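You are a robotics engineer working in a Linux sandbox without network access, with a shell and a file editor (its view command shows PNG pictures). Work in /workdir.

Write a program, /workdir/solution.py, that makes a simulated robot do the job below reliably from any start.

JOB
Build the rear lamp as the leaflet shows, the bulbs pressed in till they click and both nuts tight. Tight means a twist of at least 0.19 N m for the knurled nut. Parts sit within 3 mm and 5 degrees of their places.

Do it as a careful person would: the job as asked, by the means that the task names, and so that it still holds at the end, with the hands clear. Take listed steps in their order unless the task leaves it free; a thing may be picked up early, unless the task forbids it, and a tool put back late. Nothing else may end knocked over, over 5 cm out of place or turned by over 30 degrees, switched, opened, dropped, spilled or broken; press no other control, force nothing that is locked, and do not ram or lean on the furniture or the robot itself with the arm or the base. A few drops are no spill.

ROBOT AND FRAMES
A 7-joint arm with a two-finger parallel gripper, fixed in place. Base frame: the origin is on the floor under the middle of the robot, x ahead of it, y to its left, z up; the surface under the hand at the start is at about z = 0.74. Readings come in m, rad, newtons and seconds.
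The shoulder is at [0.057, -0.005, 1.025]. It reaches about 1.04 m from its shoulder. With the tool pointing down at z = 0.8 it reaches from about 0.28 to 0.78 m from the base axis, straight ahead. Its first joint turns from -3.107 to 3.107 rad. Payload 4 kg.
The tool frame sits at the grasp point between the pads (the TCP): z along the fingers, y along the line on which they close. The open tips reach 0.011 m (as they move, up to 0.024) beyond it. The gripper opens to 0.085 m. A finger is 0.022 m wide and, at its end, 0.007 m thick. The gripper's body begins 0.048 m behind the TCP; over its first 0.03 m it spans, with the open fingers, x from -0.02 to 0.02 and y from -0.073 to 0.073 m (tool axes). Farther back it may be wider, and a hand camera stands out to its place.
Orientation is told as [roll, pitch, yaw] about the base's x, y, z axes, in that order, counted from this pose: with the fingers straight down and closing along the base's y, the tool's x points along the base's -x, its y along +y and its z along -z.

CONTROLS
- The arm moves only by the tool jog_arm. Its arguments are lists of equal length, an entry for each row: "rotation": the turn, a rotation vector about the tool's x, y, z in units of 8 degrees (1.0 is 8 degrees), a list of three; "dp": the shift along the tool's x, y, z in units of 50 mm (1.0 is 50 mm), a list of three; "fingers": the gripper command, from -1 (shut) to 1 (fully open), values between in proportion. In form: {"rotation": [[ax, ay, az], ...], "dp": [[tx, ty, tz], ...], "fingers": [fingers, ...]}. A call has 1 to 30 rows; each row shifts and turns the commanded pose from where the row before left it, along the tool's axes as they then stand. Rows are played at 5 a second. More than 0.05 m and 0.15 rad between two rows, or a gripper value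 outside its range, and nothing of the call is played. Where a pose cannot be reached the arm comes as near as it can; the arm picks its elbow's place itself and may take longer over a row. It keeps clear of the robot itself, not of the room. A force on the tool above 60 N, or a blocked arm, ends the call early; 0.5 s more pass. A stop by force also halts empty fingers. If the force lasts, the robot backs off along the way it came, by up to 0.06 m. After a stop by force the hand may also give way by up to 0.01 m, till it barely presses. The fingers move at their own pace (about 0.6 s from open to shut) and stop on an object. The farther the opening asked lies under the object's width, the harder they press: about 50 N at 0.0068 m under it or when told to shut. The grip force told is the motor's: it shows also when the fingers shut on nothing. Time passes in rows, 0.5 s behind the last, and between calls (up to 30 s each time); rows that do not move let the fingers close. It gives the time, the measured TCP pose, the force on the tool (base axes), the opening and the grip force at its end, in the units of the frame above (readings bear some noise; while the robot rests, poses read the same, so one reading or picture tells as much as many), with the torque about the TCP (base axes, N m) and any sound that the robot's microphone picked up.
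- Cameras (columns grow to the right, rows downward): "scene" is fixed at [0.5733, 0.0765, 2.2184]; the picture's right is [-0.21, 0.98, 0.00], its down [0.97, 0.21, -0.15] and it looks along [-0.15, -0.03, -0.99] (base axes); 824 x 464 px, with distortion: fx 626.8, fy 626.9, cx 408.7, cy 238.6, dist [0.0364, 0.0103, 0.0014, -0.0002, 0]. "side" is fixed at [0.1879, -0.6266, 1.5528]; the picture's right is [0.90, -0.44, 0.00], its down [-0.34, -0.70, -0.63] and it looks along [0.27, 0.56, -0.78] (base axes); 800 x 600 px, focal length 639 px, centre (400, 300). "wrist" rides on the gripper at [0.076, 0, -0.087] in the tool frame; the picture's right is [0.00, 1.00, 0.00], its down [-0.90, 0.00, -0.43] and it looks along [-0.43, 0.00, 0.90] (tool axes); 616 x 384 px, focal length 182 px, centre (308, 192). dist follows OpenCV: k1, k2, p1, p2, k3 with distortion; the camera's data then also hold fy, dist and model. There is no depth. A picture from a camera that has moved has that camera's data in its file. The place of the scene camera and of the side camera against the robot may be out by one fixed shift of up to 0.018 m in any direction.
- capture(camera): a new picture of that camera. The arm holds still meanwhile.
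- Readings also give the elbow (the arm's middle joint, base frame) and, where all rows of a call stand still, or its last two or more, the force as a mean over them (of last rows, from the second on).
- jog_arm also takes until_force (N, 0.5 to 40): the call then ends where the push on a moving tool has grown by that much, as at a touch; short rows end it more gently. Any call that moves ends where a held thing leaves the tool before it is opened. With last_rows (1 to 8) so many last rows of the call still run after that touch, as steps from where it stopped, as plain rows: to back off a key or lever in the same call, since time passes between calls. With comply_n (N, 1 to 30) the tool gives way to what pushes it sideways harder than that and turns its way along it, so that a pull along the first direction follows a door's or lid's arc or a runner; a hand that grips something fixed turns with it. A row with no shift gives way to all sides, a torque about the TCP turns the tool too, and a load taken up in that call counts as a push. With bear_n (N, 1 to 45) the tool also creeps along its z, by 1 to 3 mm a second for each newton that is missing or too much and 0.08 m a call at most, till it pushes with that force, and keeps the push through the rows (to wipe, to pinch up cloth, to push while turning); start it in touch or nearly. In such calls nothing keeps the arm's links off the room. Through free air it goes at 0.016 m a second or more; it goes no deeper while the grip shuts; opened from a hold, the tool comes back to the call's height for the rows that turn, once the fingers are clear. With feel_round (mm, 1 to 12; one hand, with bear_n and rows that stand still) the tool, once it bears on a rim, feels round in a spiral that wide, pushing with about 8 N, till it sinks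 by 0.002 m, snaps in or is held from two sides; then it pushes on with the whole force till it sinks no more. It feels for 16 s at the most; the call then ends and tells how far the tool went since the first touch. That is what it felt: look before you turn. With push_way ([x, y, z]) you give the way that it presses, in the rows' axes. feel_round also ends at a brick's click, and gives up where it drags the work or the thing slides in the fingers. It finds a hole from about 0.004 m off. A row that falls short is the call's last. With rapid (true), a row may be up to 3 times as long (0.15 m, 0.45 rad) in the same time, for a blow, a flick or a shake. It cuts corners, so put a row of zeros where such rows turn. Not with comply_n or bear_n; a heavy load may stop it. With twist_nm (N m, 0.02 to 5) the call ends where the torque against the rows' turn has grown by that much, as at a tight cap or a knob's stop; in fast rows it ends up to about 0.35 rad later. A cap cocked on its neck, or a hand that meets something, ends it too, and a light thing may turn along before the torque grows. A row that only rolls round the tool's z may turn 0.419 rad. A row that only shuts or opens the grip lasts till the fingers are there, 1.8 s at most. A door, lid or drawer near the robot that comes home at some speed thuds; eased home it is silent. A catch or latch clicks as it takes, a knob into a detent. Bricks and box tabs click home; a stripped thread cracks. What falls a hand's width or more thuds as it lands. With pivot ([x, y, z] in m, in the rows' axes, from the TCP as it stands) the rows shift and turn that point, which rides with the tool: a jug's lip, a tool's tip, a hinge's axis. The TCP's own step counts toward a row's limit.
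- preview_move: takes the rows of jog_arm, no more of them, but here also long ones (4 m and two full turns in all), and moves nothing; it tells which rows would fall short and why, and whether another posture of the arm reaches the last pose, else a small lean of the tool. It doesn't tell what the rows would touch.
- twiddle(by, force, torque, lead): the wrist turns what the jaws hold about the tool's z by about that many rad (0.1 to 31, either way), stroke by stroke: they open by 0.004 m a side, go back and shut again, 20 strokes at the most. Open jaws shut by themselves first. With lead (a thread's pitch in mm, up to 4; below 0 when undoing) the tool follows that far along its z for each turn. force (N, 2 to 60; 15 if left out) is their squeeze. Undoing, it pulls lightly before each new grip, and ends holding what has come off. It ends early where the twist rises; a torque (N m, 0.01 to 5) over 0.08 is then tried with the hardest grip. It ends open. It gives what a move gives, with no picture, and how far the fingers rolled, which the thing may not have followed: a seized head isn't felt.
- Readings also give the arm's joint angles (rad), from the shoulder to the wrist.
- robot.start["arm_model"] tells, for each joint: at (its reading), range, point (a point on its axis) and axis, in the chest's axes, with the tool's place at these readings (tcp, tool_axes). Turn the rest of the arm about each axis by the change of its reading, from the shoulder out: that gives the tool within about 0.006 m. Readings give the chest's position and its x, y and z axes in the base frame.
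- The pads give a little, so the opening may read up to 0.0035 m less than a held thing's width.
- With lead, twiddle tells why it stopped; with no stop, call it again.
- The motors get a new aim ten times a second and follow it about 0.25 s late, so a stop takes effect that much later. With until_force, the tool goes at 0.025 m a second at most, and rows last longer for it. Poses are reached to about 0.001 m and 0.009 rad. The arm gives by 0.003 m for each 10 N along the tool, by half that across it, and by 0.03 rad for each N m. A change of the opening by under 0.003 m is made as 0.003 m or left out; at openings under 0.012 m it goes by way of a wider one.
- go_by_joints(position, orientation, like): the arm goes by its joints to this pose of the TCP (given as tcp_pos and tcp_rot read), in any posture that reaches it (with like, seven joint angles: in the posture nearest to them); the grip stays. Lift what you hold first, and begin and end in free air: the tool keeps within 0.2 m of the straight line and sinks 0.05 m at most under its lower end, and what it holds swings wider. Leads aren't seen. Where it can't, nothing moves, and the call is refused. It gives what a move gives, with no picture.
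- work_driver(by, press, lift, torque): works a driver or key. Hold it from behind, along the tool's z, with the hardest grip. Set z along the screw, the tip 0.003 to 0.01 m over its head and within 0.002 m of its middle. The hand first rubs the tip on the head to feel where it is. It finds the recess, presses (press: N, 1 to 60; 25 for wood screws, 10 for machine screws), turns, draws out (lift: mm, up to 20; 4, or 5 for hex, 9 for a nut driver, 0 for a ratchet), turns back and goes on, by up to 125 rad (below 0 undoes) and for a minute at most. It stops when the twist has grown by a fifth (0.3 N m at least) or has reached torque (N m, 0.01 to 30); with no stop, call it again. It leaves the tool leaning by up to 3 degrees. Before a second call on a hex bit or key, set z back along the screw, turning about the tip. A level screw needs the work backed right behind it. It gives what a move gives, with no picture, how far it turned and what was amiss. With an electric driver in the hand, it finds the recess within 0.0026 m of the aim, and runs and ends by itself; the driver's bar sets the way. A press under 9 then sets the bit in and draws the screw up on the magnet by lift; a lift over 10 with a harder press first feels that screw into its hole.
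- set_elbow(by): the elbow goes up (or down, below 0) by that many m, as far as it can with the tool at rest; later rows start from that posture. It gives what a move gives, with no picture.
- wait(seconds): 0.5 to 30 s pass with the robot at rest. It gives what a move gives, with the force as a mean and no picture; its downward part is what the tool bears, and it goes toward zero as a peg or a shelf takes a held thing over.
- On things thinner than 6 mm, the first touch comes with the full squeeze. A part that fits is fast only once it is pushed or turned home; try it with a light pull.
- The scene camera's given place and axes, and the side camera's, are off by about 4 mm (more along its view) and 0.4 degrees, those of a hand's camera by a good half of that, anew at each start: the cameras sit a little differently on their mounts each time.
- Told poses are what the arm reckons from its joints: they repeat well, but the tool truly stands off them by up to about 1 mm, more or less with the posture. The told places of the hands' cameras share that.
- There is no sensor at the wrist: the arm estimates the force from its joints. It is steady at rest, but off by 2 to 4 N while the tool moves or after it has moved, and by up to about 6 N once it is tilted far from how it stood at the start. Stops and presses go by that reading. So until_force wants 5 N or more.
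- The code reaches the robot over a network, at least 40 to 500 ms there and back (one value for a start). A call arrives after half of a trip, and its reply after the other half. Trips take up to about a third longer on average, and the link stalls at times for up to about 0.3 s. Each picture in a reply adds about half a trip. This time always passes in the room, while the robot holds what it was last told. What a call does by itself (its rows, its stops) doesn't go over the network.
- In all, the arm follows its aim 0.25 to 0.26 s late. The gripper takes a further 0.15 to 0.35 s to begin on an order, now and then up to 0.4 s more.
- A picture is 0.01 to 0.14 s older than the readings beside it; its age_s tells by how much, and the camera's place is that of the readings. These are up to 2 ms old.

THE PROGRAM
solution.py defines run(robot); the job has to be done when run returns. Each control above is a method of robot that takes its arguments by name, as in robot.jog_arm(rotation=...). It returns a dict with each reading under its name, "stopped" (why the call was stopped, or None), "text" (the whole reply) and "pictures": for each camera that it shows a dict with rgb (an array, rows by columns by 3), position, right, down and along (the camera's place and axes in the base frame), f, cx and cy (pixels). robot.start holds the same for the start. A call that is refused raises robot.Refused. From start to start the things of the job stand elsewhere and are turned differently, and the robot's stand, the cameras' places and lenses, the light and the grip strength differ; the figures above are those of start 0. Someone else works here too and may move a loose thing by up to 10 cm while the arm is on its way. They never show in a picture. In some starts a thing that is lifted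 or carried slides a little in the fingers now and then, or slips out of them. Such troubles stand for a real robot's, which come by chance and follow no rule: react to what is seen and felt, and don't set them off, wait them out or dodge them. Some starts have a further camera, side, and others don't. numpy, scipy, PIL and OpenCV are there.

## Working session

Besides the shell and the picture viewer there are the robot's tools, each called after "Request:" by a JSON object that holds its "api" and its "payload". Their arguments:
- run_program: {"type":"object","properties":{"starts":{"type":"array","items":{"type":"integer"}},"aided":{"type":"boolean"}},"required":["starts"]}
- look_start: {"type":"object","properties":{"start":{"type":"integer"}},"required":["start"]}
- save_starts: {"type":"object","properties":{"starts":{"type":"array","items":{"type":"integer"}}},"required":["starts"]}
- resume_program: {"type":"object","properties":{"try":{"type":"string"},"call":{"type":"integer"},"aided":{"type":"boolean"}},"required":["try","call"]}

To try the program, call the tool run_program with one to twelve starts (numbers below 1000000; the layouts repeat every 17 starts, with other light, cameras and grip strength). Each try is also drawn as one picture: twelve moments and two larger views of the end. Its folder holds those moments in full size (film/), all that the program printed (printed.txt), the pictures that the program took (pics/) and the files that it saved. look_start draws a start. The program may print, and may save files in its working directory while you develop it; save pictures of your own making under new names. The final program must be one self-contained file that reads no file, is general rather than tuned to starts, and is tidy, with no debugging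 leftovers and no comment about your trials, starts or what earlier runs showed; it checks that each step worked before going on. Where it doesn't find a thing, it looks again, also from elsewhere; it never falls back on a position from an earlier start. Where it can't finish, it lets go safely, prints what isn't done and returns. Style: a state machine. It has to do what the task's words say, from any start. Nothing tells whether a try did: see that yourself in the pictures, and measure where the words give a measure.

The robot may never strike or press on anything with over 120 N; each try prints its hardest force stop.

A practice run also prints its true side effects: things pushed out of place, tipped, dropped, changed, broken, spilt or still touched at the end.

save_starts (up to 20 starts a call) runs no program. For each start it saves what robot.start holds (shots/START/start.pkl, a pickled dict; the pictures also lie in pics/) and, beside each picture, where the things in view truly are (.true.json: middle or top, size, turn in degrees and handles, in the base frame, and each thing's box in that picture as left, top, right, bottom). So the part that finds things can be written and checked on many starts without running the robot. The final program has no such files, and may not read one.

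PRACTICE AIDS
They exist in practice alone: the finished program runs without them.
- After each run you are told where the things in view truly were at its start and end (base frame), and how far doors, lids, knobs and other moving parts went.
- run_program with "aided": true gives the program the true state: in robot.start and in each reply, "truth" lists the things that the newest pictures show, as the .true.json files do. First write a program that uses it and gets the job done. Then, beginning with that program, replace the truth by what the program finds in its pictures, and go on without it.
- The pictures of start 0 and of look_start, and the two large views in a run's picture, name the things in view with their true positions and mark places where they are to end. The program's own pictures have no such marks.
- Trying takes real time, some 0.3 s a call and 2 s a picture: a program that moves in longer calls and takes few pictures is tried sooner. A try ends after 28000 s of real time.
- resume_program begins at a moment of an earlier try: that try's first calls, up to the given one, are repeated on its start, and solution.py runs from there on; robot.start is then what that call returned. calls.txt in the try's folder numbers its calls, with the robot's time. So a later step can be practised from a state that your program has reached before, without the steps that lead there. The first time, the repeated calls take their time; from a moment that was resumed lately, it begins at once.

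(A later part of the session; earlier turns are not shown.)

```bash
cd /workdir && cat src/40_parts.py
```

```text
# ---------------------------------------------------------------- the kit
# Each part's frame sits in the middle of its underside, z up; a plate's x runs along it.
# The housing's frame sits in the middle of its top face, x towards the amber end.

PITCH, STUD_X, STUD_R, STUD_TOP = 0.062, 0.125, 0.003, 0.036
SOCKET_TOP, HOUSING_TOP = 0.014, 0.032
PLATE_HALF = vec(0.14, 0.029)
LENS_R, LENS_BORE, LENS_TOP, FLANGE_R, FLANGE_TOP = 0.023, 0.0208, 0.032, 0.0265, 0.003
NUT_R, NUT_TOP, COLLAR_R, NUT_COLLAR = 0.013, 0.017, 0.0075, 0.0065
CAP_R, CAP_TOP, GLASS_R, BULB_TOP = 0.0072, 0.018, 0.009, 0.038
BULB_LIES = math.radians(85)
SOCKETS, STUDS = (PITCH, 0.0, -PITCH), (STUD_X, -STUD_X)
LAMP_HALF, LAMP_TOP, RAIL_TOP = vec(0.1428, 0.0318), SOCKET_TOP + LENS_TOP, 0.014
PAD_DEPTH, FINGER_HALF = 0.007, 0.011
STIFF = 1e-5
LAMP_BODY = box_corners(*[(-h, h) for h in LAMP_HALF], (-0.02, SOCKET_TOP))
JIG_BOARD = box_corners((-0.1594, 0.1594), (-0.0515, 0.0515), (-HOUSING_TOP, -0.0215))


def rounded_rectangle(half, corner, z):
    """The rim of a plate: points, tangents and outward normals."""
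    points, normals = [], []
    for side in (1, -1):
        for x in np.linspace(-1, 1, 45) * (half[0] - corner):
            points.append((x, side * half[1], z))
            normals.append((0, side, 0))
        for y in np.linspace(-1, 1, 8) * (half[1] - corner):
            points.append((side * half[0], y, z))
            normals.append((side, 0, 0))
        for angle in (0.3, 0.8, 1.3, -0.3, -0.8, -1.3):
            out = heading(angle) * (side, 1, 1)
            points.append(vec(*((half - corner) * np.sign(out[:2])), z) + corner * out)
            normals.append(out)
    return np.array(points), np.cross(UP, normals), np.array(normals, float)


def lathe(profile, centre=(0, 0, 0)):
    """Points on a turned body, from its (radius, height) profile."""
    return np.vstack([ring(vec(*centre) + UP * z, radius, 48)[0] for radius, z in profile])


def outline(body, eye, count):
    """The outline of a convex body as seen from the eye."""
    look = turn(swing(UP, unit(body.mean(0) - eye)))
    local = (body - eye) @ look
    image = (1000 * local[:, :2] / local[:, 2:]).astype(np.float32)
    corners = cv2.convexHull(image, returnPoints=False).ravel()
    corners = np.r_[corners, corners[0]]
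    ends = np.r_[0, np.cumsum(np.linalg.norm(np.diff(image[corners], axis=0), axis=1))]
    at = (np.arange(count) + 0.5) * ends[-1] / count
    piece = np.searchsorted(ends, at) - 1
    steps = np.diff(body[corners], axis=0)[piece]
    part = (at - ends[piece]) / (ends[piece + 1] - ends[piece])
    return body[corners][piece] + steps * part[:, None], steps / np.linalg.norm(steps, axis=1, keepdims=True)


def clean_rim(rim, eye):
    """The stretches of a top rim that hide their wall, so that they make one edge only."""
    sight = eye - rim[0]
    return only(rim, np.einsum("ij,ij->i", sight, rim[2]) < 0.04 * np.linalg.norm(sight, axis=1))


def hole(centre, radius, count):
    points, tangents, out = ring(centre, radius, count)
    return points, tangents, -out


def housing_edges(eye, covered=0.0):
    """What shows of the housing while the plates on it reach up to that height."""
    pieces = [flanks((x, 0, 0), STUD_R, covered + 0.004, STUD_TOP - 0.003, eye, 8) for x in STUDS]
    pieces = [only(piece, np.full(16, norm(flat(eye) - (x, 0, 0)) > 0.3 * eye[2])) for piece, x in zip(pieces, STUDS)]
    if covered <= SOCKET_TOP:
        pieces += [hole((x, 0, SOCKET_TOP), 0.0075, 24) for x in SOCKETS]
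    if covered < SOCKET_TOP:
        pieces += [clean_rim(ring((x, 0, SOCKET_TOP), 0.0107, 24), eye) for x in SOCKETS]
    if covered == 0:
        pieces.append(clean_rim(rounded_rectangle(LAMP_HALF, 0.0144, 0.0), eye))
    return Edges(*pieces)


def jig_edges(eye):
    return Edges(outline(JIG_BOARD, eye, 160), vivid=True)


def pad_edges(width):
    """The edges of the pads' inner faces, in the tool frame."""
    tip = tip_reach(width)
    ends = [(x, side * width / 2, tip) for side in (1, -1) for x in np.linspace(-0.008, 0.006, 8)]
    backs = [(-0.0107, side * width / 2, tip - z) for side in (1, -1) for z in np.linspace(0.004, 0.03, 12)]
    return Edges((np.array(ends), np.tile([1.0, 0, 0], (len(ends), 1))), (np.array(backs), np.tile(UP, (len(backs), 1))))


def fit_pose(sights, guess, sigma, reaches=(6, 3, 1.5, 1.5)):
    """Refines a pose from (view, model) pairs; sigma tells how far it may shift and turn in its own axes."""
    fit = fit_edges([(view, model, lambda x: (guess.nudged(x), None)) for view, model in sights], sigma, reaches)
    return guess.nudged(fit.x), fit


def calibrate(views, mount, housing):
    """Finds the hand camera's true seat and the housing together, from the housing, its jig and the open fingers."""
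    def seat(x):
        return Pose(mount.true.p + x[:3], turn(x[3:6]) @ mount.true.R)

    def housing_at(x):
        return housing.nudged(vec(*x[6:9], 0, 0, x[9]))

    def items_of(view):
        def on_housing(x):
            return housing_at(x), view.tool @ seat(x)

        return [(view, housing_edges, on_housing), (view.masked([housing(LAMP_BODY)]), jig_edges, on_housing),
                (view.masked([], afresh=True), lambda eye: pad_edges(view.width), lambda x: (view.tool, view.tool @ seat(x)))]

    fit = fit_edges([item for view in views for item in items_of(view)],
                    [0.004] * 3 + [0.007] * 3 + [0.006, 0.006, 0.0002, 0.04], (8, 6, 4, 2, 1.5, 1.5))
    return seat(fit.x), housing_at(fit.x), fit


class Grasp:
    """A way to take a part: the pads close on the anchor, with the finger tips no lower than the floor.

    From a direct grasp the part can be fitted; from the others it is first laid down elsewhere, and from one
    that rights it a part that lies on its side can be stood up. A grasp of no width is a hook: the closed
    fingers go into a window of the part, to draw it nearer.
    """

    def __init__(self, anchor, floor, yaw, pitch, width, gap, cost, direct=False, rights=False):
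        R = tool_axes(yaw, pitch)
        tip = anchor + PAD_DEPTH * R[:, 2]
        tip[2] = max(tip[2], floor + FINGER_HALF * abs(math.sin(pitch)))
        self.tool = Pose(tip - tip_reach(width) * R[:, 2], R)
        self.width, self.opening, self.cost, self.direct, self.rights = width, width + 2 * gap, cost, direct, rights


def attitudes(middle, tilts, yaws=FULL_TURN):
    """Poses with the part's point at that height in the origin, and its axis tilted every way."""
    return [Pose(R=turn(UP * yaw) @ turn([0, tilt, 0])) @ Pose(UP * -middle)
            for tilt in tilts for yaw in (yaws if 0 < tilt < math.pi else [0.0])]


class Part:
    """What all parts share. The heights of a fitting are those of the underside, above the housing's top:

    it is lined up at entry, lowered towards aim, let go if it got as deep as enough, and ends at seat.
    """

    squeeze, wider = 0.003, 0.006
    lever = 0.03
    aside = 0.0
    headings = ()
    swivels, sway, creep = (0.0,), (0.01, 0.015, 0.01), 0.0006
    foot = np.zeros((1, 3))
    play = (0.002, 0.002, 0.0003, 0.002, 0.002, STIFF)
    tumble = (0.005, 0.005, 0.005, 0.3, 0.3, STIFF)

    def colour_share(self, view, pose):
        points = pose(self.skin)
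        return float(view.tint_at(self.tint, points).sum() / max(view.sees(points).sum(), len(points) / 3))

    def credit(self, views, pose):
        """How far marks other than its edges bear out a pose, from 0 to 1."""
        return 1.0

    def lowest(self, pose):
        return pose(self.body)[:, 2].min()

    def lying(self, pose):
        """How the part comes to rest when it is let go in this pose."""
        return upright(flat(pose.p) + UP * TABLE, pose.yaw)

    def layings(self, pose):
        """The turns about the line between the pads that may be made before the part is laid down, best first."""
        return [lambda across: np.eye(3)]

    def seat_yaws(self, held):
        """The part's turns on the lamp that bring the hand to one of the allowed headings."""
        return [angle - bearing(held.R[1]) + math.pi / 2 for angle in self.headings]


class Plate(Part):
    """A flat part with three windows and a stud hole at each end."""

    squeeze, lever, aside = 0.06, STUD_X, 0.07
    swivels, sway = (0.0, 0.12, -0.12, 0.25, -0.25), (0.02, 0.06, 0.01)
    foot = box_corners(STUDS, (0,), (0,))
    play = (0.002, 0.002, 0.0005, 0.01, 0.005, 0.02)
    tumble = (0.006, 0.006, 0.006, 0.2, 0.08, 0.05)
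    skin = box_corners((-0.135, -0.113, -0.095, -0.031, 0.031, 0.095, 0.113, 0.135), (-0.02, 0.02), (0.004,))
    attitudes = [Pose(R=turn([roll, pitch, 0])) for roll in (0, 0.35, -0.35) for pitch in (0, 0.12, -0.12, 0.24, -0.24)]

    def __init__(self, name, tint, thickness, window, seat, entry, enough, dip, collar=0.0):
        self.name, self.tint, self.thickness, self.window, self.collar = name, tint, thickness, window, collar
        self.seat, self.entry, self.aim, self.enough, self.dip = seat, entry, seat - 0.003, enough, dip
        self.body = box_corners(np.linspace(-1, 1, 9) * PLATE_HALF[0], PLATE_HALF[1] * vec(-1, 1), (0, thickness + collar))
        self.plan_height = RAIL_TOP + thickness
        face, windows = without(strip(0.135, 0, 0.026), disc(0, window + 0.003, SOCKETS)), disc(window - 0.012, window - 0.003, SOCKETS)
        self.stencil = Stencil(0.15, 0.004, HALF_TURN, 0.4, (tint, face, 1.5), ("no " + tint, windows, 0.7),
                               ("bench", strip(0.13, 0.034, 0.044), 0.5))
        shade = "dark" if tint == "grey" else tint
        self.blob = Stencil(0.15, 0.004, HALF_TURN, 0.2, (shade, face, 1.5), ("no " + shade, windows, 0.3),
                            ("no " + shade, strip(0.13, 0.034, 0.044), 0.5))

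    def edges(self, eye):
        top = self.thickness
        pieces = [clean_rim(rounded_rectangle(PLATE_HALF, 0.0123, top), eye)]
        pieces += [ring((x, 0, top), 0.0033, 12) for x in STUDS]
        pieces += [clean_rim(hole((x, 0, top + self.collar), self.window, 36), eye) for x in SOCKETS]
        return Edges(*pieces)

    def guesses(self, spot):
        level = [(spot.at_height(TABLE + z), [0.005, 0.005, 0.0005, 0.002, 0.002, 0.05], 1.0) for z in (RAIL_TOP, 0.0)]
        leaning = [(spot.at_height(TABLE + 0.01).nudged(vec(0, 0, 0, roll, 0, 0)), [0.005, 0.005, 0.005, 0.12, 0.06, 0.05], 0.9)
                   for roll in (0.0, 0.3, -0.3)]
        return level + leaning

    def grasps(self, pose):
        roll = abs(pose.R[2, 1])
        width, sag = 2 * PLATE_HALF[1] * math.sqrt(1 - roll ** 2) + self.thickness * roll, PLATE_HALF[1] * roll
        found = []
        for side in (1, -1):
            yaw = bearing(-side * pose.R[:, 0])
            for x, cost in ((0.031, 0.0), (0.0, 0.2), (0.06, 0.4), (-0.031, 0.5), (-0.07, 1.0), (0.08, 1.0)):
                anchor = pose((side * x, 0, 0)) - UP * sag
                found += [Grasp(anchor, max(TABLE + 0.001, anchor[2] - self.dip), yaw, pitch, width, gap,
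                                cost + 2 * abs(pitch) + tightness + 20 * max(0.0, roll - 0.1), roll < 0.06 and abs(x) < 0.065)
                          for pitch in (0.0, -0.2, 0.2, -0.4, 0.4, -0.7) for gap, tightness in ((0.01, 0), (0.005, 0.3), (0.0025, 0.6))]
            if self.window > 0.02:
                found += [Grasp(pose((x, 0, 0)), TABLE + 0.001, yaw + math.pi / 2, pitch, PITCH - 2 * self.window + 0.004, 0.014,
                                0.5 + 2 * abs(pitch)) for x in (-PITCH / 2, PITCH / 2) for pitch in (0.0, -0.4, -0.7, -0.85)]
        if self.window > 0.015:
            found += [Grasp(pose((0, 0, self.thickness)), TABLE + 0.003, bearing(-pose.p), -pitch, 0.0, 0.0,
                            pitch + (1 if roll > 0.06 else -1)) for pitch in (0.0, 0.3, 0.5, 0.65, 0.8, 0.95)]
        return found

    def seat_yaws(self, held):
        return [0.0, math.pi]


class Turned(Part):
    """A round part that stands on its underside and is taken by its waist."""

    creep = 0.0002

    def guesses(self, spot):
        step = self.radius / 3.3
        return [(spot.at_height(TABLE).shifted(by), [step, step, 0.0003, 0.002, 0.002, STIFF], 1.0)
                for by in box_corners((0, -step, step), (0, -step, step), (0,))]

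    def grasps(self, pose):
        axis = pose.R[:, 2]
        yaws = FULL_TURN if abs(axis[2]) > 0.98 else bearing(axis) + FULL_TURN[::6]
        return [Grasp(pose((0, 0, self.waist)), self.lowest(pose) + self.clearance, yaw, pitch, 2 * self.radius, self.gap,
                      2 * abs(pitch), axis[2] > 0.995 and abs(pitch) <= self.steepest,
                      axis[2] < 0.7 and tool_axes(yaw, pitch)[:, 2] @ axis < -0.7)
                for yaw in yaws for pitch in (0.0, -0.2, 0.2, -0.4, 0.4, -0.6, 0.6, -0.8, -1.0)]

    def lying(self, pose):
        return super().lying(pose) if pose.R[2, 2] > 0.7 else pose

    def layings(self, pose):
        def turned_to(tilt, across):
            axis = pose.R[:, 2]
            return turn(across * (tilt - math.atan2(axis @ np.cross(across, UP), axis[2])))

        return [functools.partial(turned_to, tilt) for tilt in (0.0, 0.3, -0.3, 1.6, -1.6) if math.cos(tilt) > pose.R[2, 2] - 0.4]


class Lens(Turned):
    radius, waist, clearance, gap, steepest = LENS_R, 0.019, 0.008, 0.012, 0.4
    dome = lathe([(LENS_R, FLANGE_TOP), (LENS_R, LENS_TOP - 0.002), (LENS_R - 0.0017, LENS_TOP - 0.0003)])
    body = np.vstack([dome, lathe([(FLANGE_R, 0), (FLANGE_R, FLANGE_TOP)])])[::4]
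    skin = lathe([(0.017, 0.008), (0.017, 0.026)])[::6]
    attitudes = attitudes(LENS_TOP / 2, (0, 0.45, 0.95, 1.5, math.pi))
    plan_height, squeeze, wider, aside = 0.025, 0.0035, 0.01, 0.08
    seat = SOCKET_TOP
    entry, aim, enough = seat + 0.01, seat - 0.003, seat + 0.004
    headings = (0.0, math.pi)

    def __init__(self, colour):
        self.name = colour + " lens"
        self.tint, shade = ("grey", "pale") if colour == "white" else (colour, colour)
        self.stencil = Stencil(0.05, 0.002, [0.0], 0.45, (colour, disc(0, 0.021), 2.0), ("no " + shade, disc(0.036, 0.048), 2.0))
        self.blob = Stencil(0.05, 0.002, [0.0], 0.2, (self.tint, disc(0, 0.02), 2.0), (shade, disc(0, 0.025), 0.7),
                            ("no " + colour, disc(0.032, 0.044), 1.0), ("no " + self.tint, disc(0.032, 0.044), 0.3))

    def edges(self, eye):
        dome = outline(self.dome, eye, 64)
        top, flange = ring((0, 0, LENS_TOP - 0.001), LENS_R - 0.0004, 48), ring((0, 0, FLANGE_TOP), FLANGE_R, 48)
        if eye[2] < 0:
            return Edges(only(dome, dome[0][:, 2] > 0.012 - 0.02 * unit(eye)[2]), ring((0, 0, 0), FLANGE_R, 64),
                         ring((0, 0, 0), LENS_BORE, 32))
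        return Edges(only(dome, dome[0][:, 2] > 0.012), only(top, facing(top, eye)), only(flange, facing(flange, eye)))


class Nut(Turned):
    name, tint = "nut", "grey"
    radius, waist, clearance, gap, steepest = NUT_R, 0.013, 0.004, 0.009, 0.0
    wheel = lathe([(NUT_R, NUT_COLLAR), (NUT_R, NUT_TOP - 0.0005)])
    body = np.vstack([wheel, lathe([(COLLAR_R, 0)])])[::4]
    skin = ring((0, 0, NUT_TOP - 0.003), 0.008, 12)[0]
    rim = np.array([heading(math.pi + angle) * radius + UP * z for angle in np.arcsin(np.linspace(-0.85, 0.85, 9))
                    for radius, heights in ((NUT_R, (0.008, 0.0107, 0.0133, 0.016)), (COLLAR_R, (0.001, 0.0035))) for z in heights])
    beside_rim = np.vstack([box_corners((-0.011,), np.linspace(-0.009, 0.009, 7), (0.02,)), box_corners((-0.004,), (-0.016, 0.016), (0.009, 0.015)),
                            box_corners((-0.005,), (-0.011, 0.011), (0.0, 0.003)), box_corners((-0.006,), (-0.004, 0, 0.004), (-0.003,))])
    attitudes = attitudes(0.011, (0, 0.4, 0.75)) + [Pose(by + UP * 0.009, turn([0, math.pi, 0]))
                                                    for by in box_corners((0, -0.003, 0.003), (0, -0.003, 0.003), (0,))]
    plan_height = 0.014
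    seat = 0.023
    entry, aim, enough = STUD_TOP + 0.003, STUD_TOP - 0.012, STUD_TOP - 0.004
    headings = FULL_TURN
    stencil = Stencil(0.03, 0.0015, [0.0], 0.45, ("grey", disc(0.004, 0.012), 1.5), ("no wood", disc(0, 0.018), 2.0),
                      ("no grey", disc(0.02, 0.029), 2.0), ("bench", disc(0.02, 0.029), 0.5))
    blob = Stencil(0.03, 0.0015, [0.0], 0.15, ("pale", disc(0, 0.011), 1.0), ("no pale", disc(0.018, 0.026), 1.0))

    def edges(self, eye):
        rise = unit(eye - UP * NUT_TOP / 2)[2]
        top = [ring((0, 0, NUT_TOP - 0.0005), NUT_R - 0.0001, 40), ring((0, 0, NUT_TOP), STUD_R, 20)]
        if rise > 0.6:
            return Edges(*top)
        under = [ring((0, 0, 0), COLLAR_R, 24), ring((0, 0, 0), STUD_R, 12)]
        return Edges(outline(self.wheel, eye, 48), *(top if rise > 0.2 else under if rise < -0.2 else []))

    def credit(self, views, pose):
        """The upper face has a dark hole; unless it gleams, it is of one shade, which ends at its edge."""
        z, radius = (NUT_TOP, NUT_R) if pose.R[2, 2] > 0 else (0.0, COLLAR_R)
        plain = False
        for view in views:
            hole, face, beyond = (view.sample(view.soft, view.project(pose(lathe([(r, z) for r in radii]))))
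                                  for radii in ([0.0008], np.linspace(0.0052, radius - 0.0018, 3), [radius + 0.0028]))
            shade = np.median(face, 0)
            if hole.mean() >= 0.5 * shade.mean():
                return 0.0
            within, without = ((abs(colours - shade).max(1) < 0.17 * shade.mean()).mean() for colours in (face, beyond))
            plain |= within > 0.9 and without < 0.5
        return 1.0 if plain else 0.5


class Bulb(Part):
    name, tint, squeeze = "bulb", "brass", 0.0025
    cap = lathe([(CAP_R - 0.0015, 0), (CAP_R, 0.0018), (CAP_R, CAP_TOP)])
    glass = lathe([(CAP_R, CAP_TOP), (GLASS_R, CAP_TOP + 0.004), (GLASS_R, BULB_TOP - 0.004), (0.006, BULB_TOP)])
    body = np.vstack([cap, glass])[::6]
    skin = box_corners((-0.003, 0.003), (-0.003, 0.003), (0.004, 0.009, 0.014))
    attitudes = attitudes(CAP_TOP / 2, (0.9, 1.48, 1.95))
    plan_height = 0.009
    play = (0.0005, 0.002, 0.003, 0.1, 0.02, STIFF)
    seat = 0.0
    entry, aim, enough = SOCKET_TOP + 0.003, SOCKET_TOP - 0.009, SOCKET_TOP - 0.006
    headings = [side * angle for side in (1, -1) for angle in (0.7, 1.0, 1.3, 1.84, 2.14, 2.44)]
    stencil = Stencil(0.025, 0.0015, [0.0], 0.3, ("brass", disc(0, 0.007), 1.0),
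                      ("no wood", disc(0.014, 0.024), 1.5), ("bench", disc(0.014, 0.024), 0.5))
    blob = Stencil(0.025, 0.0015, [0.0], 0.15, ("brass", disc(0, 0.007), 1.0), ("no brass", disc(0.014, 0.022), 1.0))

    def edges(self, eye):
        cap, glass = outline(self.cap, eye, 56), outline(self.glass, eye, 24)
        neck = ring((0, 0, CAP_TOP), CAP_R, 24)
        return Edges(only(cap, cap[0][:, 2] < CAP_TOP - 0.001), only(neck, facing(neck, eye)),
                     only(glass, glass[0][:, 2] > CAP_TOP + 0.003), vivid=True)

    def guesses(self, spot):
        return [(spot.at_height(TABLE + 0.0077) @ attitude, [0.0005, 0.003, 0.003, 0.3, 0.03, STIFF], 1.0)
                for attitude in attitudes(CAP_TOP / 2, (BULB_LIES,))]

    def lying(self, pose):
        return upright(flat(pose.p) + UP * (TABLE + 0.007), bearing(pose.R[:, 2])) @ Pose(R=turn([0, BULB_LIES, 0]))

    def grasps(self, pose):
        along, floor = bearing(pose.R[:, 2]), self.lowest(pose) + 0.002
        slope = float(np.clip(math.acos(pose.R[2, 2]) - BULB_LIES, -0.75, 0.25))
        found = [Grasp(pose((0, 0, 0.027)), floor + 0.001, along, -math.pi / 4 - slope, 2 * GLASS_R, gap, cost, True)
                 for gap, cost in ((0.01, 0.0), (0.005, 0.3))]
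        for flip in (0.0, math.pi):
            for pitch in (0.0, -0.4, 0.4, -0.7, -0.9):
                for skew in (0.0, 0.4, -0.4):
                    cost = abs(pitch) + 2 * abs(skew)
                    found.append(Grasp(pose((0, 0, 0.024)), floor, along + flip + skew, pitch, 2 * GLASS_R, 0.007 + 0.02 * abs(skew), cost))
                found.append(Grasp(pose((0, 0, BULB_TOP / 2)), floor, along + flip + math.pi / 2, pitch, BULB_TOP, 0.008, 1 + abs(pitch)))
        return found


GASKET = Plate("gasket", "green", 0.004, 0.0118, seat=0.0, entry=STUD_TOP + 0.003, enough=0.008, dip=0.003)
REFLECTOR = Plate("reflector", "pale", 0.010, 0.0175, seat=0.004, entry=STUD_TOP + 0.003, enough=0.01, dip=0.001, collar=0.006)
BEZEL = Plate("bezel", "grey", 0.006, 0.0238, seat=SOCKET_TOP + FLANGE_TOP, entry=LAMP_TOP + 0.003, enough=0.025, dip=0.002)
PLATES, NUT, BULB = (GASKET, REFLECTOR, BEZEL), Nut(), Bulb()
STEPS = ([(GASKET, 0.0), (REFLECTOR, 0.0)] + [(BULB, x) for x in SOCKETS]
         + [(Lens(colour), x) for colour, x in zip(("amber", "red", "white"), SOCKETS)]
         + [(BEZEL, 0.0)] + [(NUT, x) for x in STUDS])

HOUSING_STENCIL = Stencil(0.17, 0.004, HALF_TURN, 0.2, ("dark", without(strip(0.135, 0, 0.028), disc(0, 0.015, SOCKETS)), 2.0),
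                          ("wood", strip(0.16, 0.036, 0.054), 0.7), ("no dark", strip(0.16, 0.036, 0.054), 0.5),
                          ("no bench", disc(0, 0.022, SOCKETS), 1.0))
LEAFLET_STENCIL = Stencil(0.24, 0.005, None, 0.2, ("white", lambda x, y: (abs(y) < 0.205) & (0 < x) & (x < 0.025), 1.0),
                          ("no bench", lambda x, y: (abs(y) < 0.2) & (0 < x) & (x < 0.1), 2.0),
                          ("bench", lambda x, y: (abs(y) < 0.22) & (-0.03 < x) & (x < 0), 1.0),
                          ("bench", strip(0.015, 0.215, 0.235), 0.3))
```

```bash
cd /workdir && cat src/50_bench.py; cat hooks.py; cat drops.py; cat exp/nutdrill.py; cat lg.sh; cat shots.py
```

```text
# ---------------------------------------------------------------- the bench and what stands on it

CLUTTER = 0.036
FRONT_EDGE = 0.17
LEAFLET_HALF, LEAFLET_DEPTH, LEAFLET_TOP = 0.21, 0.2, 0.275
LEAFLET_BODY = np.vstack([box_corners((0, LEAFLET_DEPTH), (-LEAFLET_HALF, LEAFLET_HALF), (0,)),
                          box_corners((0.08, LEAFLET_DEPTH), (-LEAFLET_HALF, LEAFLET_HALF), (LEAFLET_TOP,))])


def finger_points(opening, width):
    """Points on the open fingers, as low as they come while they close to a width; tool frame."""
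    y, tip = opening / 2, tip_reach(width)
    finger = box_corners((-0.012, -0.004, 0.004, 0.012), (y + 0.001, y + 0.009), tip - vec(0, 0.01, 0.02, 0.03))
    return np.vstack([finger, finger * (1, -1, 1)])


def hand_points(opening):
    """Points on the hand behind the fingers, its camera and the wrist; tool frame."""
    y, tip = opening / 2, tip_reach(opening)
    knuckle = np.vstack([box_corners((-0.0135, 0, 0.0135), (y, y + 0.021), (tip - 0.036,)),
                         box_corners((-0.0195, 0, 0.0195), (y + 0.016, y + 0.033), (tip - 0.047,)),
                         box_corners((-0.02, 0.02), (0.045, 0.073), (-0.08,))])
    palm = box_corners((-0.03, 0, 0.03), (-0.025, 0, 0.025), (-0.05, -0.08))
    camera = Mount().told(box_corners((-0.023, 0, 0.023), (-0.023, 0, 0.023), (0.002, -0.026)))
    boxes = np.vstack([box_corners((-0.06,), (-0.025, 0, 0.025), (-0.11, -0.15)), box_corners((0.085,), (-0.045, 0, 0.045), (-0.18,))])
    wrist = lathe([(0.048, -0.13), (0.048, -0.2), (0.055, -0.26), (0.07, -0.32)])[::6]
    return np.vstack([knuckle, knuckle * (1, -1, 1), palm, camera, boxes, wrist])


class Bench:
    """Knows where the lamp and the leaflet stand and what is on the lamp, and so where the hand may go."""

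    def __init__(self):
        self.lamp = None
        self.leaflet = None
        self.fitted = []
        self.plates = []

    @property
    def covered(self):
        """How high the plates on the housing reach."""
        return max([0.0] + [part.seat + part.thickness for part, _ in self.fitted if part in PLATES])

    def standing(self):
        """The bodies of the bulbs, lenses and nuts on the lamp."""
        return [self.lamp(part.body + (x, 0, part.seat)) for part, x in self.fitted if part not in PLATES]

    def hulls(self):
        """The bodies that are left out when a loose part is looked for."""
        studs = [self.lamp(NUT.body + (x, 0, NUT.seat)) for x in STUDS]
        sockets = [self.lamp(Lens.body + (x, 0, Lens.seat)) for x in SOCKETS]
        return [self.lamp(LAMP_BODY), *studs, *sockets] + ([self.leaflet(LEAFLET_BODY)] if self.leaflet else [])

    def solids(self):
        """The lamp as boxes along its axis: (x, half length, half width, top)."""
        boxes = [(0.0, *LAMP_HALF, self.covered)] + [(x, STUD_R, STUD_R, STUD_TOP) for x in STUDS]
        boxes += [(x, 0.011, 0.011, SOCKET_TOP) for x in SOCKETS]
        for part, x in self.fitted:
            half, _, top = part.body.max(0)
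            boxes += [] if part in PLATES else [(x, 0.9 * half, 0.9 * half, part.seat + top)]
        return np.array(boxes)

    def headroom(self, points, floor, margin):
        """How far the lowest of the points is above the floor, the lamp and the leaflet, each grown by margin."""
        ground = np.full(len(points), floor)
        if self.lamp:
            x, y, _ = self.lamp.inv()(points).T[:, :, None]
            at, half_x, half_y, top = self.solids().T
            if margin > 0.01:
                at, (half_x, half_y), top = 0.0, LAMP_HALF, LAMP_TOP
            inside = (abs(x - at) < half_x + margin) & (abs(y) < half_y + margin)
            ground = np.maximum(ground, (inside * (self.lamp.p[2] + top + min(margin, 0.012))).max(1))
        if self.leaflet:
            x, y, _ = self.leaflet.inv()(points).T
            spare = margin + 0.008
            inside = (abs(y) < LEAFLET_HALF + spare) & (-spare < x) & (x < LEAFLET_DEPTH + spare)
            ground = np.maximum(ground, inside * (TABLE + np.minimum(3.3 * (x + spare), LEAFLET_TOP + spare)))
        return float((points[:, 2] - ground).min())

    def risk(self, tool, opening, width, views):
        """Infinite if the hand would hit something fixed; else grows with its low points not seen over bare bench."""
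        fingers, hand = tool(finger_points(opening, width)), tool(hand_points(opening))
        if self.headroom(fingers, TABLE - 0.002, 0.0) < 0 or self.headroom(hand, TABLE + 0.008, 0.005) < 0:
            return math.inf
        points = np.vstack([fingers, hand])
        bare = np.max([view.tint_at("bench", points) for view in views] or [np.ones(len(points))], axis=0)
        blocked = 0.6 * ramp(bare, 0.5, 0.2) * ramp(points[:, 2] - TABLE, CLUTTER + 0.004, 0.012)
        for plate in self.plates:
            local = plate.inv()(points)
            blocked += ramp((PLATE_HALF - abs(local[:, :2])).min(1), 0.0, 0.003) * (local[:, 2] < 0.012)
        return float(blocked.sum())

    def overhang(self, path):
        """How many poses of a path lie out beyond the bench's front edge."""
        return sum(self.lamp.inv()(pose.p)[1] > FRONT_EDGE for pose in path)

    def routes(self, start, goal, points, centre):
        """Ways from start to goal that keep the points clear of everything, as low as they can."""
        found = []
        for dip in (0.0, 0.1, 0.3):
            for extra_turns in (0, 1, -1):
                way = [start] + arc(start, goal, centre, dip, extra_turns)
                needs = vec(*(pose.p[2] - min(0, self.headroom(pose(points), TABLE + CLUTTER + 0.012, 0.02)) for pose in way))
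                apart = np.maximum(abs(np.subtract.outer(range(len(way)), range(len(way)))) - 1, 0)
                way = [pose.at_height(z) for pose, z in zip(way, (needs - 0.03 * apart).max(1))]
                found.append(line(start, way[0]) + way[1:] + line(way[-1], goal))
        return found

    def lamp_in(self, view):
        """The lamp as this picture shows it, which takes out what the arm's posture adds to the error."""
        view = view.masked(self.standing())
        sights = [(view, lambda eye: housing_edges(eye, self.covered)),
                  (view.masked([self.lamp(LAMP_BODY), *(self.lamp(part.body + UP * part.seat) for part, _ in self.fitted if part in PLATES)]), jig_edges)]
        seen, fit = fit_pose(sights, self.lamp, [0.0007, 0.0007, 0.0002, STIFF, STIFF, 0.002], (3, 1.5, 1.5))
        return seen if fit.share > 0.5 and fit.count > 25 else self.lamp

    def locate_fallen(self, views, part, near, radius=0.13):
        """The pose of such a part in any attitude, also on top of other things, from two close pictures."""
        views = [view.masked(self.standing() + [self.leaflet(LEAFLET_BODY)]) for view in views]
        spots = [(score * min(part.colour_share(view, spot @ part.attitudes[0]) for view in views), spot)
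                 for height in np.arange(0.008, 0.085, 0.007)
                 for score, spot in part.blob.find(views[0], flat(near) + UP * (TABLE + height), radius)]
        spots = [spot for _, spot in sorted(spots, key=lambda entry: -entry[0])[:6]]
        sights = [(view, part.edges) for view in views]

        def worth(entry):
            return entry[1].count * part.credit(views, entry[0])

        rough = [fit_pose(sights, spot @ attitude, part.tumble, (6, 3, 1.5)) for spot in spots for attitude in part.attitudes]
        fits = [fit_pose(sights, pose, part.tumble, (3, 2, 1.5, 1.5)) for pose, _ in sorted(rough, key=worth)[-8:]]
        fits = [(pose, fit) for pose, fit in fits if worth((pose, fit)) and all(looks_right(view, part, pose, fit, 0.5) for view in views)
                and -0.004 < self.headroom(pose(part.body), TABLE, 0.0) < CLUTTER]
        if fits:
            return max(fits, key=worth)[0]
        on_rim = attitudes(0.011, (math.pi / 2,), np.radians(np.arange(0, 360, 10)))
        guesses = [spot.at_height(max(spot.p[2] - 0.008, TABLE + NUT_R)) @ attitude for spot in spots for attitude in on_rim]
        return nut_on_rim(views, guesses) if part is NUT and spots else None


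def nut_on_rim(views, guesses):
    """The pose of a nut that lies on its rim, which shows grey on top while its faces mirror the bench; None if there is none."""
    greys = [tint_of("grey", view.soft) * view.open for view in views]
    grid = box_corners(range(-3, 4), range(-3, 4), (0,))
    found = []
    for pose in guesses:
        for step in (0.0025, 0.0007):
            scores = sum(weight * view.sample(grey, view.project(pose(points) + step * grid[:, None])).mean(1)
                         for view, grey in zip(views, greys) for points, weight in ((NUT.rim, 1.0), (NUT.beside_rim, -0.6)))
            pose = pose.shifted(step * grid[scores.argmax()])
        found.append((scores.max() / len(views), pose))
    score, pose = max(found, key=lambda entry: entry[0])
    return pose if score > 0.7 else None


def fit_held(view, part, holds):
    """Finds a part anew in the hand, given the poses that it has had there.

    Returns its pose (None if it does not show), and whether it has slid or swivelled to a new one.
    """
    across = view.tool.R[:, 1]
    ahead = unit(np.cross(across, UP))
    pads = Pose(view.tool(UP * (tip_reach(view.width) - PAD_DEPTH)), np.array([ahead, across, np.cross(ahead, across)]).T)

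    def fit_from(hold, start, sigma, reaches):
        between = pads.inv() @ view.tool @ hold
        fit = fit_edges([(view, part.edges, lambda x: (pads.nudged(start + x) @ between, None))], sigma, reaches)
        return view.tool.inv() @ pads.nudged(start + fit.x) @ between, fit

    def merit(entry):
        return entry[1].merit

    firm = max((fit_from(hold, np.zeros(6), (part.creep, 0.0002, 0.001, 0.01, 0.005, 0.005), (3, 1.5, 1.5)) for hold in holds), key=merit)
    loose = max((fit_from(holds[0], vec(0, 0, -down, 0, swivel, 0), (1.5 * part.creep, 0.0003, 0.003, *part.sway), (5, 3, 1.5, 1.5))
                 for down in (0.002, 0.007, 0.012, 0.017) for swivel in part.swivels), key=merit)
    slid = merit(loose) > merit(firm) + 8 + 0.1 * firm[1].count
    pose, fit = loose if slid else firm
    return (pose, slid) if fit.share > 0.45 else (None, False)


def best_fit(fits):
    return max(fits, key=lambda entry: entry[1].count)


def looks_right(view, part, pose, fit, least=0.55):
    return fit.share > least and fit.count > 36 * least and part.colour_share(view, pose) > 0.8 * least


def seen_again(view, part, pose, least=0.38):
    """The part's pose refined in a new picture; None if it is not there."""
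    if part is NUT and pose.tilt > 1.5:
        return nut_on_rim([view], [pose]) and pose
    pose, fit = fit_pose([(view, part.edges)], pose, part.play, (4, 3, 1.5, 1.5))
    return pose if looks_right(view, part, pose, fit, least) or (fit.share > least + 0.17 and fit.count > 20) else None


def locate(view, part, near, radius=0.13):
    """The pose of such a part as it lies ready near a point, from a close picture; None if there is none."""
    found = []
    for score, spot in part.stencil.find(view, flat(near) + UP * (TABLE + part.plan_height), radius, leniency=0.4):
        fits = [(*fit_pose([(view, part.edges)], guess, sigma), trust) for guess, sigma, trust in part.guesses(spot)]
        pose, fit, _ = max(fits, key=lambda entry: entry[1].count * entry[2])
        if looks_right(view, part, pose, fit):
            found.append((fit.share + score - norm(flat(pose.p - near)), pose))
    return max(found, key=lambda entry: entry[0])[1] if found else None


def seen_in_place(view, part, place):
    """The pose of a part that is in a place on the lamp or straight above it; None if the picture shows none."""
    pose, fit = best_fit(fit_pose([(view, part.edges)], place.raised(by), (0.001, 0.001, 0.002, 0.02, 0.02, 0.01), (4, 3, 1.5, 1.5))
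                         for by in (0.0, 0.005, 0.01))
    if part is BEZEL:  # the reflector under it has the same outline
        own, under = (fit_pose([(view, plate.edges)], place.raised(plate.seat - part.seat),
                               (0.0007, 0.0007, 0.0005, 0.005, 0.003, 0.005), (3, 1.5, 1.5))[1] for plate in (BEZEL, REFLECTOR))
        if own.share < under.share + 0.14:
            return None
    return pose if looks_right(view, part, pose, fit, 0.5) else None




# ==== practice hooks (never part of the final file)
import pickle, time, traceback, builtins, io, base64, zlib
np.set_printoptions(precision=4, suppress=True, linewidth=220)
_S = {'shots': [], 'job': None, 'state': '', 'truth': None, 'n': 0, 'snaps': {}, 'log': None, 'brief': []}
def log(*a):
    _S['log'].write(' '.join(str(x) for x in a) + '\n'); _S['log'].flush()
def print(*a):
    log('>>', *a); j = _S['job']; _S['brief'].append('%s@%d/%d' % (' '.join(str(x) for x in a)[:60].replace('trouble: ', '!'), len(j.bench.fitted), _S['n']))
def _true(part):
    return [t for t in (_S['truth'] or []) if part.name in t['name']]
def _parts(): return list({id(p): p for p, _ in STEPS}.values())
def _plain(o):
    if isinstance(o, Part): return ('@part', o.name)
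    if isinstance(o, (Pose, Mount, Bench, Grasp)): return ('@obj', type(o).__name__, {k: _plain(v) for k, v in o.__dict__.items()})
    if isinstance(o, (View, _Spy, Job, Hand, Arm, Kinematics)): return ('@skip',)
    if isinstance(o, np.ndarray): return o
    if callable(o): return ('@state', getattr(o, '__name__', ''))
    if isinstance(o, (list, tuple)): return type(o)(_plain(x) for x in o)
    if isinstance(o, dict): return {k: _plain(v) for k, v in o.items() if k not in ('pictures',)}
    return o
def _fancy(o, job):
    if isinstance(o, tuple) and o and isinstance(o[0], str) and o[0][:1] == '@':
        if o[0] == '@part': return next(p for p in _parts() if p.name == o[1])
        if o[0] == '@state': return getattr(job, o[1], None)
        if o[0] == '@skip': return None
        C = globals()[o[1]]; x = C() if C is not Grasp else object.__new__(C); x.__dict__.update({k: _fancy(v, job) for k, v in o[2].items()}); return x
    if isinstance(o, (list, tuple)): return type(o)(_fancy(x, job) for x in o)
    if isinstance(o, dict): return {k: _fancy(v, job) for k, v in o.items()}
    return o
class _Spy:
    def __init__(self, robot, start): self._r = robot; self.start = start; self.Refused = robot.Refused
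    def __getattr__(self, name):
        f = getattr(self._r, name)
        def call(**kw):
            r = f(**kw); _S['n'] += 1
            if r.get('truth') is not None and (name == 'capture' and kw['camera'] == 'wrist'): _S['truth'] = r['truth']
            if name == 'capture':
                j = _S['job']; p = dict(r['pictures'][kw['camera']]); m = j.hand.mount
                p['rgb'] = cv2.imencode('.png', p['rgb'])[1]
                _S['shots'].append(dict(tag='%s %s' % (_S['state'], kw['camera']), pic=p, width=j.arm.width, mount=(m.true.p, m.true.R), cam=kw['camera'], call=_S['n'], truth=r.get('truth'), step=len(j.bench.fitted), shift=j.hand.fixed.get(kw['camera']),
                    joints=j.arm.joints, lamp=j.bench.lamp and (j.bench.lamp.p, j.bench.lamp.R), leaflet=j.bench.leaflet and (j.bench.leaflet.p, j.bench.leaflet.R), held=j.hand.held and (j.hand.held.p, j.hand.held.R), pose=j.pose and (j.pose.p, j.pose.R)))
            elif r.get('stopped') or r.get('heard') or name == 'twiddle' or _S['state'] in VERBOSE:
                st = r.get('stopped') or ''
                log('      #%d %s t=%.0f p=%s F=%s T=%s w=%.4f/%.0f stop=%r heard=%r %s' % (_S['n'], name, r['clock'], r['tcp_pos'], r['wrist_force'], r['torque'], r['width'], r['gripper_force'], 'touch' if 'as was asked' in st else st[:200], r.get('heard'), r.get('fingers rolled', '')))
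                if 'left the tool' in st: _S['brief'].append('SLIP(%s)' % _S['state'])
            return r
        return call
VERBOSE = ('draw_near',)
def _wrap_state(name):
    f = getattr(Job, name)
    def g(self):
        _S['state'] = name; a = self.arm
        _S['snaps'][_S['n']] = (name, [_plain(o.__dict__) for o in (self, self.hand, self.arm)])
        log('[%s] step %d call %d shot %d t=%.0f p=%s q=%s' % (name, len(self.bench.fitted), _S['n'], len(_S['shots']), a.reply['clock'], a.pose.p.round(3), a.joints.round(1)))
        t0 = time.process_time(); r = f(self)
        if name == 'survey' or name == 'calibrate':
            m = self.hand.mount
            log('    lamp', self.bench.lamp.p, round(self.bench.lamp.yaw, 4), 'leaflet', self.bench.leaflet.p, round(self.bench.leaflet.yaw, 2), 'mount', ((m.true.p - m.told.p) * 1000).round(1), (turn_of(m.true.R @ m.told.R.T) * 1000).round(1))
        if name == 'find' and self.pose: log('    found', self.part.name, self.pose(self.part.body.mean(0)), 'tilt %.2f' % math.acos(min(1, self.pose.R[2, 2])), [(t['centre'], t['tilt']) for t in _true(self.part)], 'cpu %.1f' % (time.process_time() - t0))
        if name == 'plan':
            g_ = self.part.grasps(self.pose)[self.choice]
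            log('    grasp', self.choice, 'cost %.2f risk %.2f ease %.2f pitch %.2f w %.3f/%.3f' % (g_.cost, self.bench.risk(g_.tool, g_.opening, g_.width, [self.view]), self.kin.ease(g_.tool), g_.tool.tilt, g_.width, g_.opening), 'rest', self.resting_place and self.resting_place.p, 'plates', len(self.bench.plates), 'cpu %.1f' % (time.process_time() - t0))
        if name == 'bring' and self.hand.carries: log('    lined up', ((self.bench.lamp.inv() @ a.pose @ self.hand.held)([(0, 0, 0), (self.part.lever, 0, 0)]).ravel() * 1000).round(1))
        if name == 'gauge':
            _S['state'] = 'peek'; self.hand.look(); log('    gauge %.1f' % (self.nut_height * 1000), 'true', [((self.bench.lamp.inv()(t['centre']) * 1000 - vec(self.x * 1000, 0, 31.5)).round(1).tolist(), t['tilt']) for t in _true(NUT)])
        if name == 'check':
            log('    seen', self.pose and (self.bench.lamp.inv()(self.pose.p) * 1000 - vec(self.x, 0, self.part.seat) * 1000).round(1), self.pose and round(self.pose.tilt, 3), r.__name__)
            if _S['truth']: log('    true', [(self.bench.lamp.inv()(t['centre']) * 1000).round(1).tolist() + [t['tilt']] for t in _true(self.part)])
        return r
    g.__name__ = name; setattr(Job, name, g)
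for _n in 'survey calibrate find plan take draw_near lay_down bring insert press gauge run_down check tighten recover give_up withdraw report'.split():
    _wrap_state(_n)
_fp, _cal, _fh, _height, _letgo, _fallen, _go, _play = fit_pose, calibrate, fit_held, Job.height, Hand.let_go, Bench.locate_fallen, Hand.go, Arm.play
def fit_pose(sights, guess, sigma, reaches=(6, 3, 1.5, 1.5)):
    P, f = _fp(sights, guess, sigma, reaches)
    if _S['state'] not in ('find', 'plan'): log('      fit', np.round(f.x * 1000, 1), 'share %.2f n %d' % (f.share, f.count))
    return P, f
def fit_held(view, part, holds):
    h, slid = _fh(view, part, holds); held = holds[0]
    c = vec(0, 0, (part.body[:, 2].max() + part.body[:, 2].min()) / 2)
    T = _true(part); tt = min(T, key=lambda t: norm(vec(*t['centre']) - view.tool.p)) if T else None
    log('      held', (held(c) * 1000).round(1), 'now', h and ((h(c) - held(c)) * 1000).round(1), h and round(math.degrees((view.tool @ h).tilt), 1), 'SLID' if slid else '',
        'TRUE', tt and ((view.tool.inv()(tt['centre']) - held(c)) * 1000).round(1), tt and tt['tilt'])
    if slid or not h: _S['brief'].append('%s@%d' % ('slid' if slid else 'unseen', len(_S['job'].bench.fitted)))
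    return h, slid
def height(self):
    h = _height(self); log('      height %.1f (enough %.1f)' % (h * 1000, self.part.enough * 1000)); return h
Job.height = height
def let_go(self, gap=0.006):
    _letgo(self, gap)
    if _S['state'] == 'tighten' and _S['truth']:
        self.look(); log('    nuts', [((self.bench.lamp.inv()(t['centre']) * 1000).round(1).tolist(), t.get('yaw'), t['tilt']) for t in _true(NUT)])
Hand.let_go = let_go
def locate_fallen(self, views, part, near, radius=0.13):
    t0 = time.process_time(); p = _fallen(self, views, part, near, radius)
    log('      fallen near', near, '->', p and p(part.body.mean(0)), p and p.R[:, 2], [(t['centre'], t['tilt']) for t in _true(part)], 'cpu %.1f' % (time.process_time() - t0)); return p
Bench.locate_fallen = locate_fallen
DROPS = {}
def go(self, goal):
    step = len(self.bench.fitted)
    _S['drop'] = DROPS.pop(step) if _S['state'] == 'bring' and self.carries and step in DROPS else None
    return _go(self, goal)
def play(self, path, **options):
    t = _S.pop('drop', None)
    if t is not None:
        k = max(1, int(len(path) * t)); _play(self, path[:k]); log('    INJECTED DROP at', self.pose.p, _S['job'].bench.lamp.inv()(self.pose.p)); _S['brief'].append('DROP')
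        self.robot.jog_arm(rotation=[[0, 0, 0]] * 3, dp=[[0, 0, 0]] * 3, fingers=[min(1.0, 2 * (self.width + 0.012) / OPEN - 1)] * 3)
        self.load_width = None; raise Slip('the part left the fingers')
    return _play(self, path, **options)
Hand.go, Arm.play = go, play
def calibrate(views, mount, housing):
    r = _cal(views, mount, housing); log('      cal', np.round(r[2].x * 1000, 1), 'share %.2f n %d' % (r[2].share, r[2].count)); return r
def run(robot):
    _S['log'] = open('log.txt', 'w'); start = dict(robot.start); snap = None
    if 'SNAPSHOT' in globals():
        first, _S['n'], snap = pickle.loads(zlib.decompress(base64.b64decode(SNAPSHOT))); start = {**first, **{k: v for k, v in start.items() if k not in ('pictures', 'arm_model')}}
    else: first = {**start, 'pictures': dict.fromkeys(start['pictures'])}
    job = _S['job'] = Job(_Spy(robot, start))
    if 'PLAN_DROPS' in globals(): DROPS.update(PLAN_DROPS(np.random.default_rng(zlib.crc32(repr(first['joint angles']).encode() + bytes(np.asarray(robot.start['pictures']['scene']['rgb'][::50, ::50]).ravel()) if not snap else b'')))); log('drops', DROPS)
    try:
        if snap:
            for o, d in zip((job, job.hand, job.arm), snap[1]):
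                o.__dict__.update({k: _fancy(v, job) for k, v in d.items() if not (isinstance(v, tuple) and v == ('@skip',)) and k != 'survey_views'})
            job.bench = job.hand.bench
            state = getattr(job, snap[0])
            if 'RESUME' in globals(): state = RESUME(job) or state
            job.run(state)
        else: job.run(job.survey)
    except BaseException: log(traceback.format_exc()); builtins.print(traceback.format_exc()[-600:])
    finally:
        pickle.dump(_S['shots'], open('shots.pkl', 'wb')); pickle.dump((first, _S['snaps']), open('snaps.pkl', 'wb')); builtins.print('; '.join(_S['brief'])[-700:])

def PLAN_DROPS(rng):
    steps = rng.choice(11, 4, replace=False)
    return {int(s): float(rng.choice([0.02, rng.uniform(0.05, 0.3), rng.uniform(0.1, 0.7)])) for s in steps}

def run(robot):
    _S['log'] = open('log.txt', 'w'); job = _S['job'] = Job(_Spy(robot, dict(robot.start))); hand, arm = job.hand, job.arm
    rng = np.random.default_rng(zlib.crc32(bytes(np.asarray(robot.start['pictures']['scene']['rgb'][::50, ::50]).ravel())))
    out = []
    try:
        job.survey(); job.calibrate(); job.bench.fitted = []
        nuts = [vec(*t['centre']) for t in robot.start['truth'] if 'nut' in t['name']]
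        job.bench.fitted = STEPS[:9]
        for k in range(16):
            try:
                at = nuts[k % len(nuts)]
                _S['state'] = 'find'; arm.grip(LOOKING)
                v = hand.look_at(flat(at) + UP * (TABLE + 0.01) + vec(*rng.normal(size=2) * 0.015, 0))
                if not v: continue
                hand.look_from_beside()
                T = [t for t in _true(NUT) if all(norm(vec(*t['centre']) - o) > 0.01 for o in nuts if o is not at)]
                if not T: continue
                t = min(T, key=lambda t: norm(vec(*t['centre']) - at)); c = vec(*t['centre']); nuts[k % len(nuts)] = c
                out.append((t['tilt'], round(c[2], 3)))
                if c[2] < 0.73: continue
                _S['state'] = 'take'
                yaws = [math.radians(t['yaw']) + math.pi / 2 + j * math.pi for j in (0, 1)] if 20 < t['tilt'] < 160 else FULL_TURN
                G = [Grasp(c, TABLE + 0.003, y, p, 0.026, 0.009, abs(p)) for y in yaws for p in (0.0, -0.3, 0.3, -0.6)]
                job.bench.fitted = []
                G = [(g.cost + job.bench.risk(g.tool, g.opening, g.width, [v]) - job.kin.ease(g.tool), i, g) for i, g in enumerate(G) if job.kin.ease(g.tool) > 0]
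                job.bench.fitted = STEPS[:9]
                if not G: continue
                g = min(G)[2]; arm.opening = g.opening
                hand.go(g.tool.raised(0.05)); hand.look(); arm.feel(g.tool.p[2], 0.005, 7.0); arm.grip(0.02)
                h = rng.uniform(0.02, 0.09); arm.move(arm.aim.raised(h), 0.02)
                home = job.bench.lamp((np.clip(job.bench.lamp.inv()(c)[0], -0.3, 0.1), 0.1, 0))
                way = flat(home - c) * 0.5 + vec(*rng.normal(size=2) * 0.01, 0)
                arm.move(Pose(arm.aim.p + way, turn(vec(*rng.normal(size=2) * 0.25, 0)) @ arm.aim.R))
                arm.opening = 0.05; arm.play([arm.aim.raised(0.01 * j) for j in range(1, 5)]); arm.ask('wait', seconds=2.0)
                nuts[k % len(nuts)] = c + way
            except Trouble as e: log('trouble', e); arm.move(arm.aim.raised(0.05))
    except BaseException: log(traceback.format_exc()); builtins.print(traceback.format_exc()[-600:])
    finally:
        pickle.dump(_S['shots'], open('shots.pkl', 'wb')); builtins.print(out)
#!/bin/bash
# lg.sh RUN START STEP
awk -v s="step $3 " '/^\[/{f=index($0,s)>0} f' runs/$(printf %03d $1)_start$2/log.txt | grep -v "^      fit" | cut -c1-${4:-210}
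import sys
from dev import *
def shots(run,start="*"):
    out=[]
    for s in pickle.load(open(glob.glob(f'/workdir/runs/{int(run):03d}_start{start}/shots.pkl')[0],'rb')):
        m=Mount()
        if isinstance(s,tuple):
            m.true=Pose(s[3],s[4]); v=View(s[1],s[2],m); v.tag=s[0]
        else:
            m.true=Pose(*s['mount']); p=dict(s['pic']); p['rgb']=cv2.imdecode(p['rgb'],1); s['pic']=p
            v=View(p,s['width'],m) if s['cam']=='wrist' else View(p); v.tag=s['tag']; v.s=s
            for k in('lamp','leaflet','held','pose'): setattr(v,k,s[k] and Pose(*s[k]))
            v.step=s['step']; v.truth=s['truth']; v.part=STEPS[min(v.step,10)][0]
        out.append(v)
    return out
def model(v,part,P): return P(part.edges(P.inv()(v.camera.p)).points)
class FakeRobot:
    class Refused(Exception): pass
def fake_job(start,v):
    R=FakeRobot(); R.start=pickle.load(open(f'/workdir/shots/{start}/start.pkl','rb')); j=Job(R)
    j.bench.lamp=v.lamp; j.bench.leaflet=v.leaflet; j.bench.fitted=STEPS[:v.step]; j.view=v; return j
if __name__=='__main__':
    V=shots(*sys.argv[1].split("."))
    if len(sys.argv)>2:
        idx=eval(sys.argv[2]); crop=eval(sys.argv[3]); sc=float(sys.argv[4]); cols=int(sys.argv[5])
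        sheet('v/a.png',[draw(V[i],None,sc,crop) for i in idx],cols,[f'{i} {V[i].tag}' for i in idx])
    else: print([(i,v.tag) for i,v in enumerate(V)])
```

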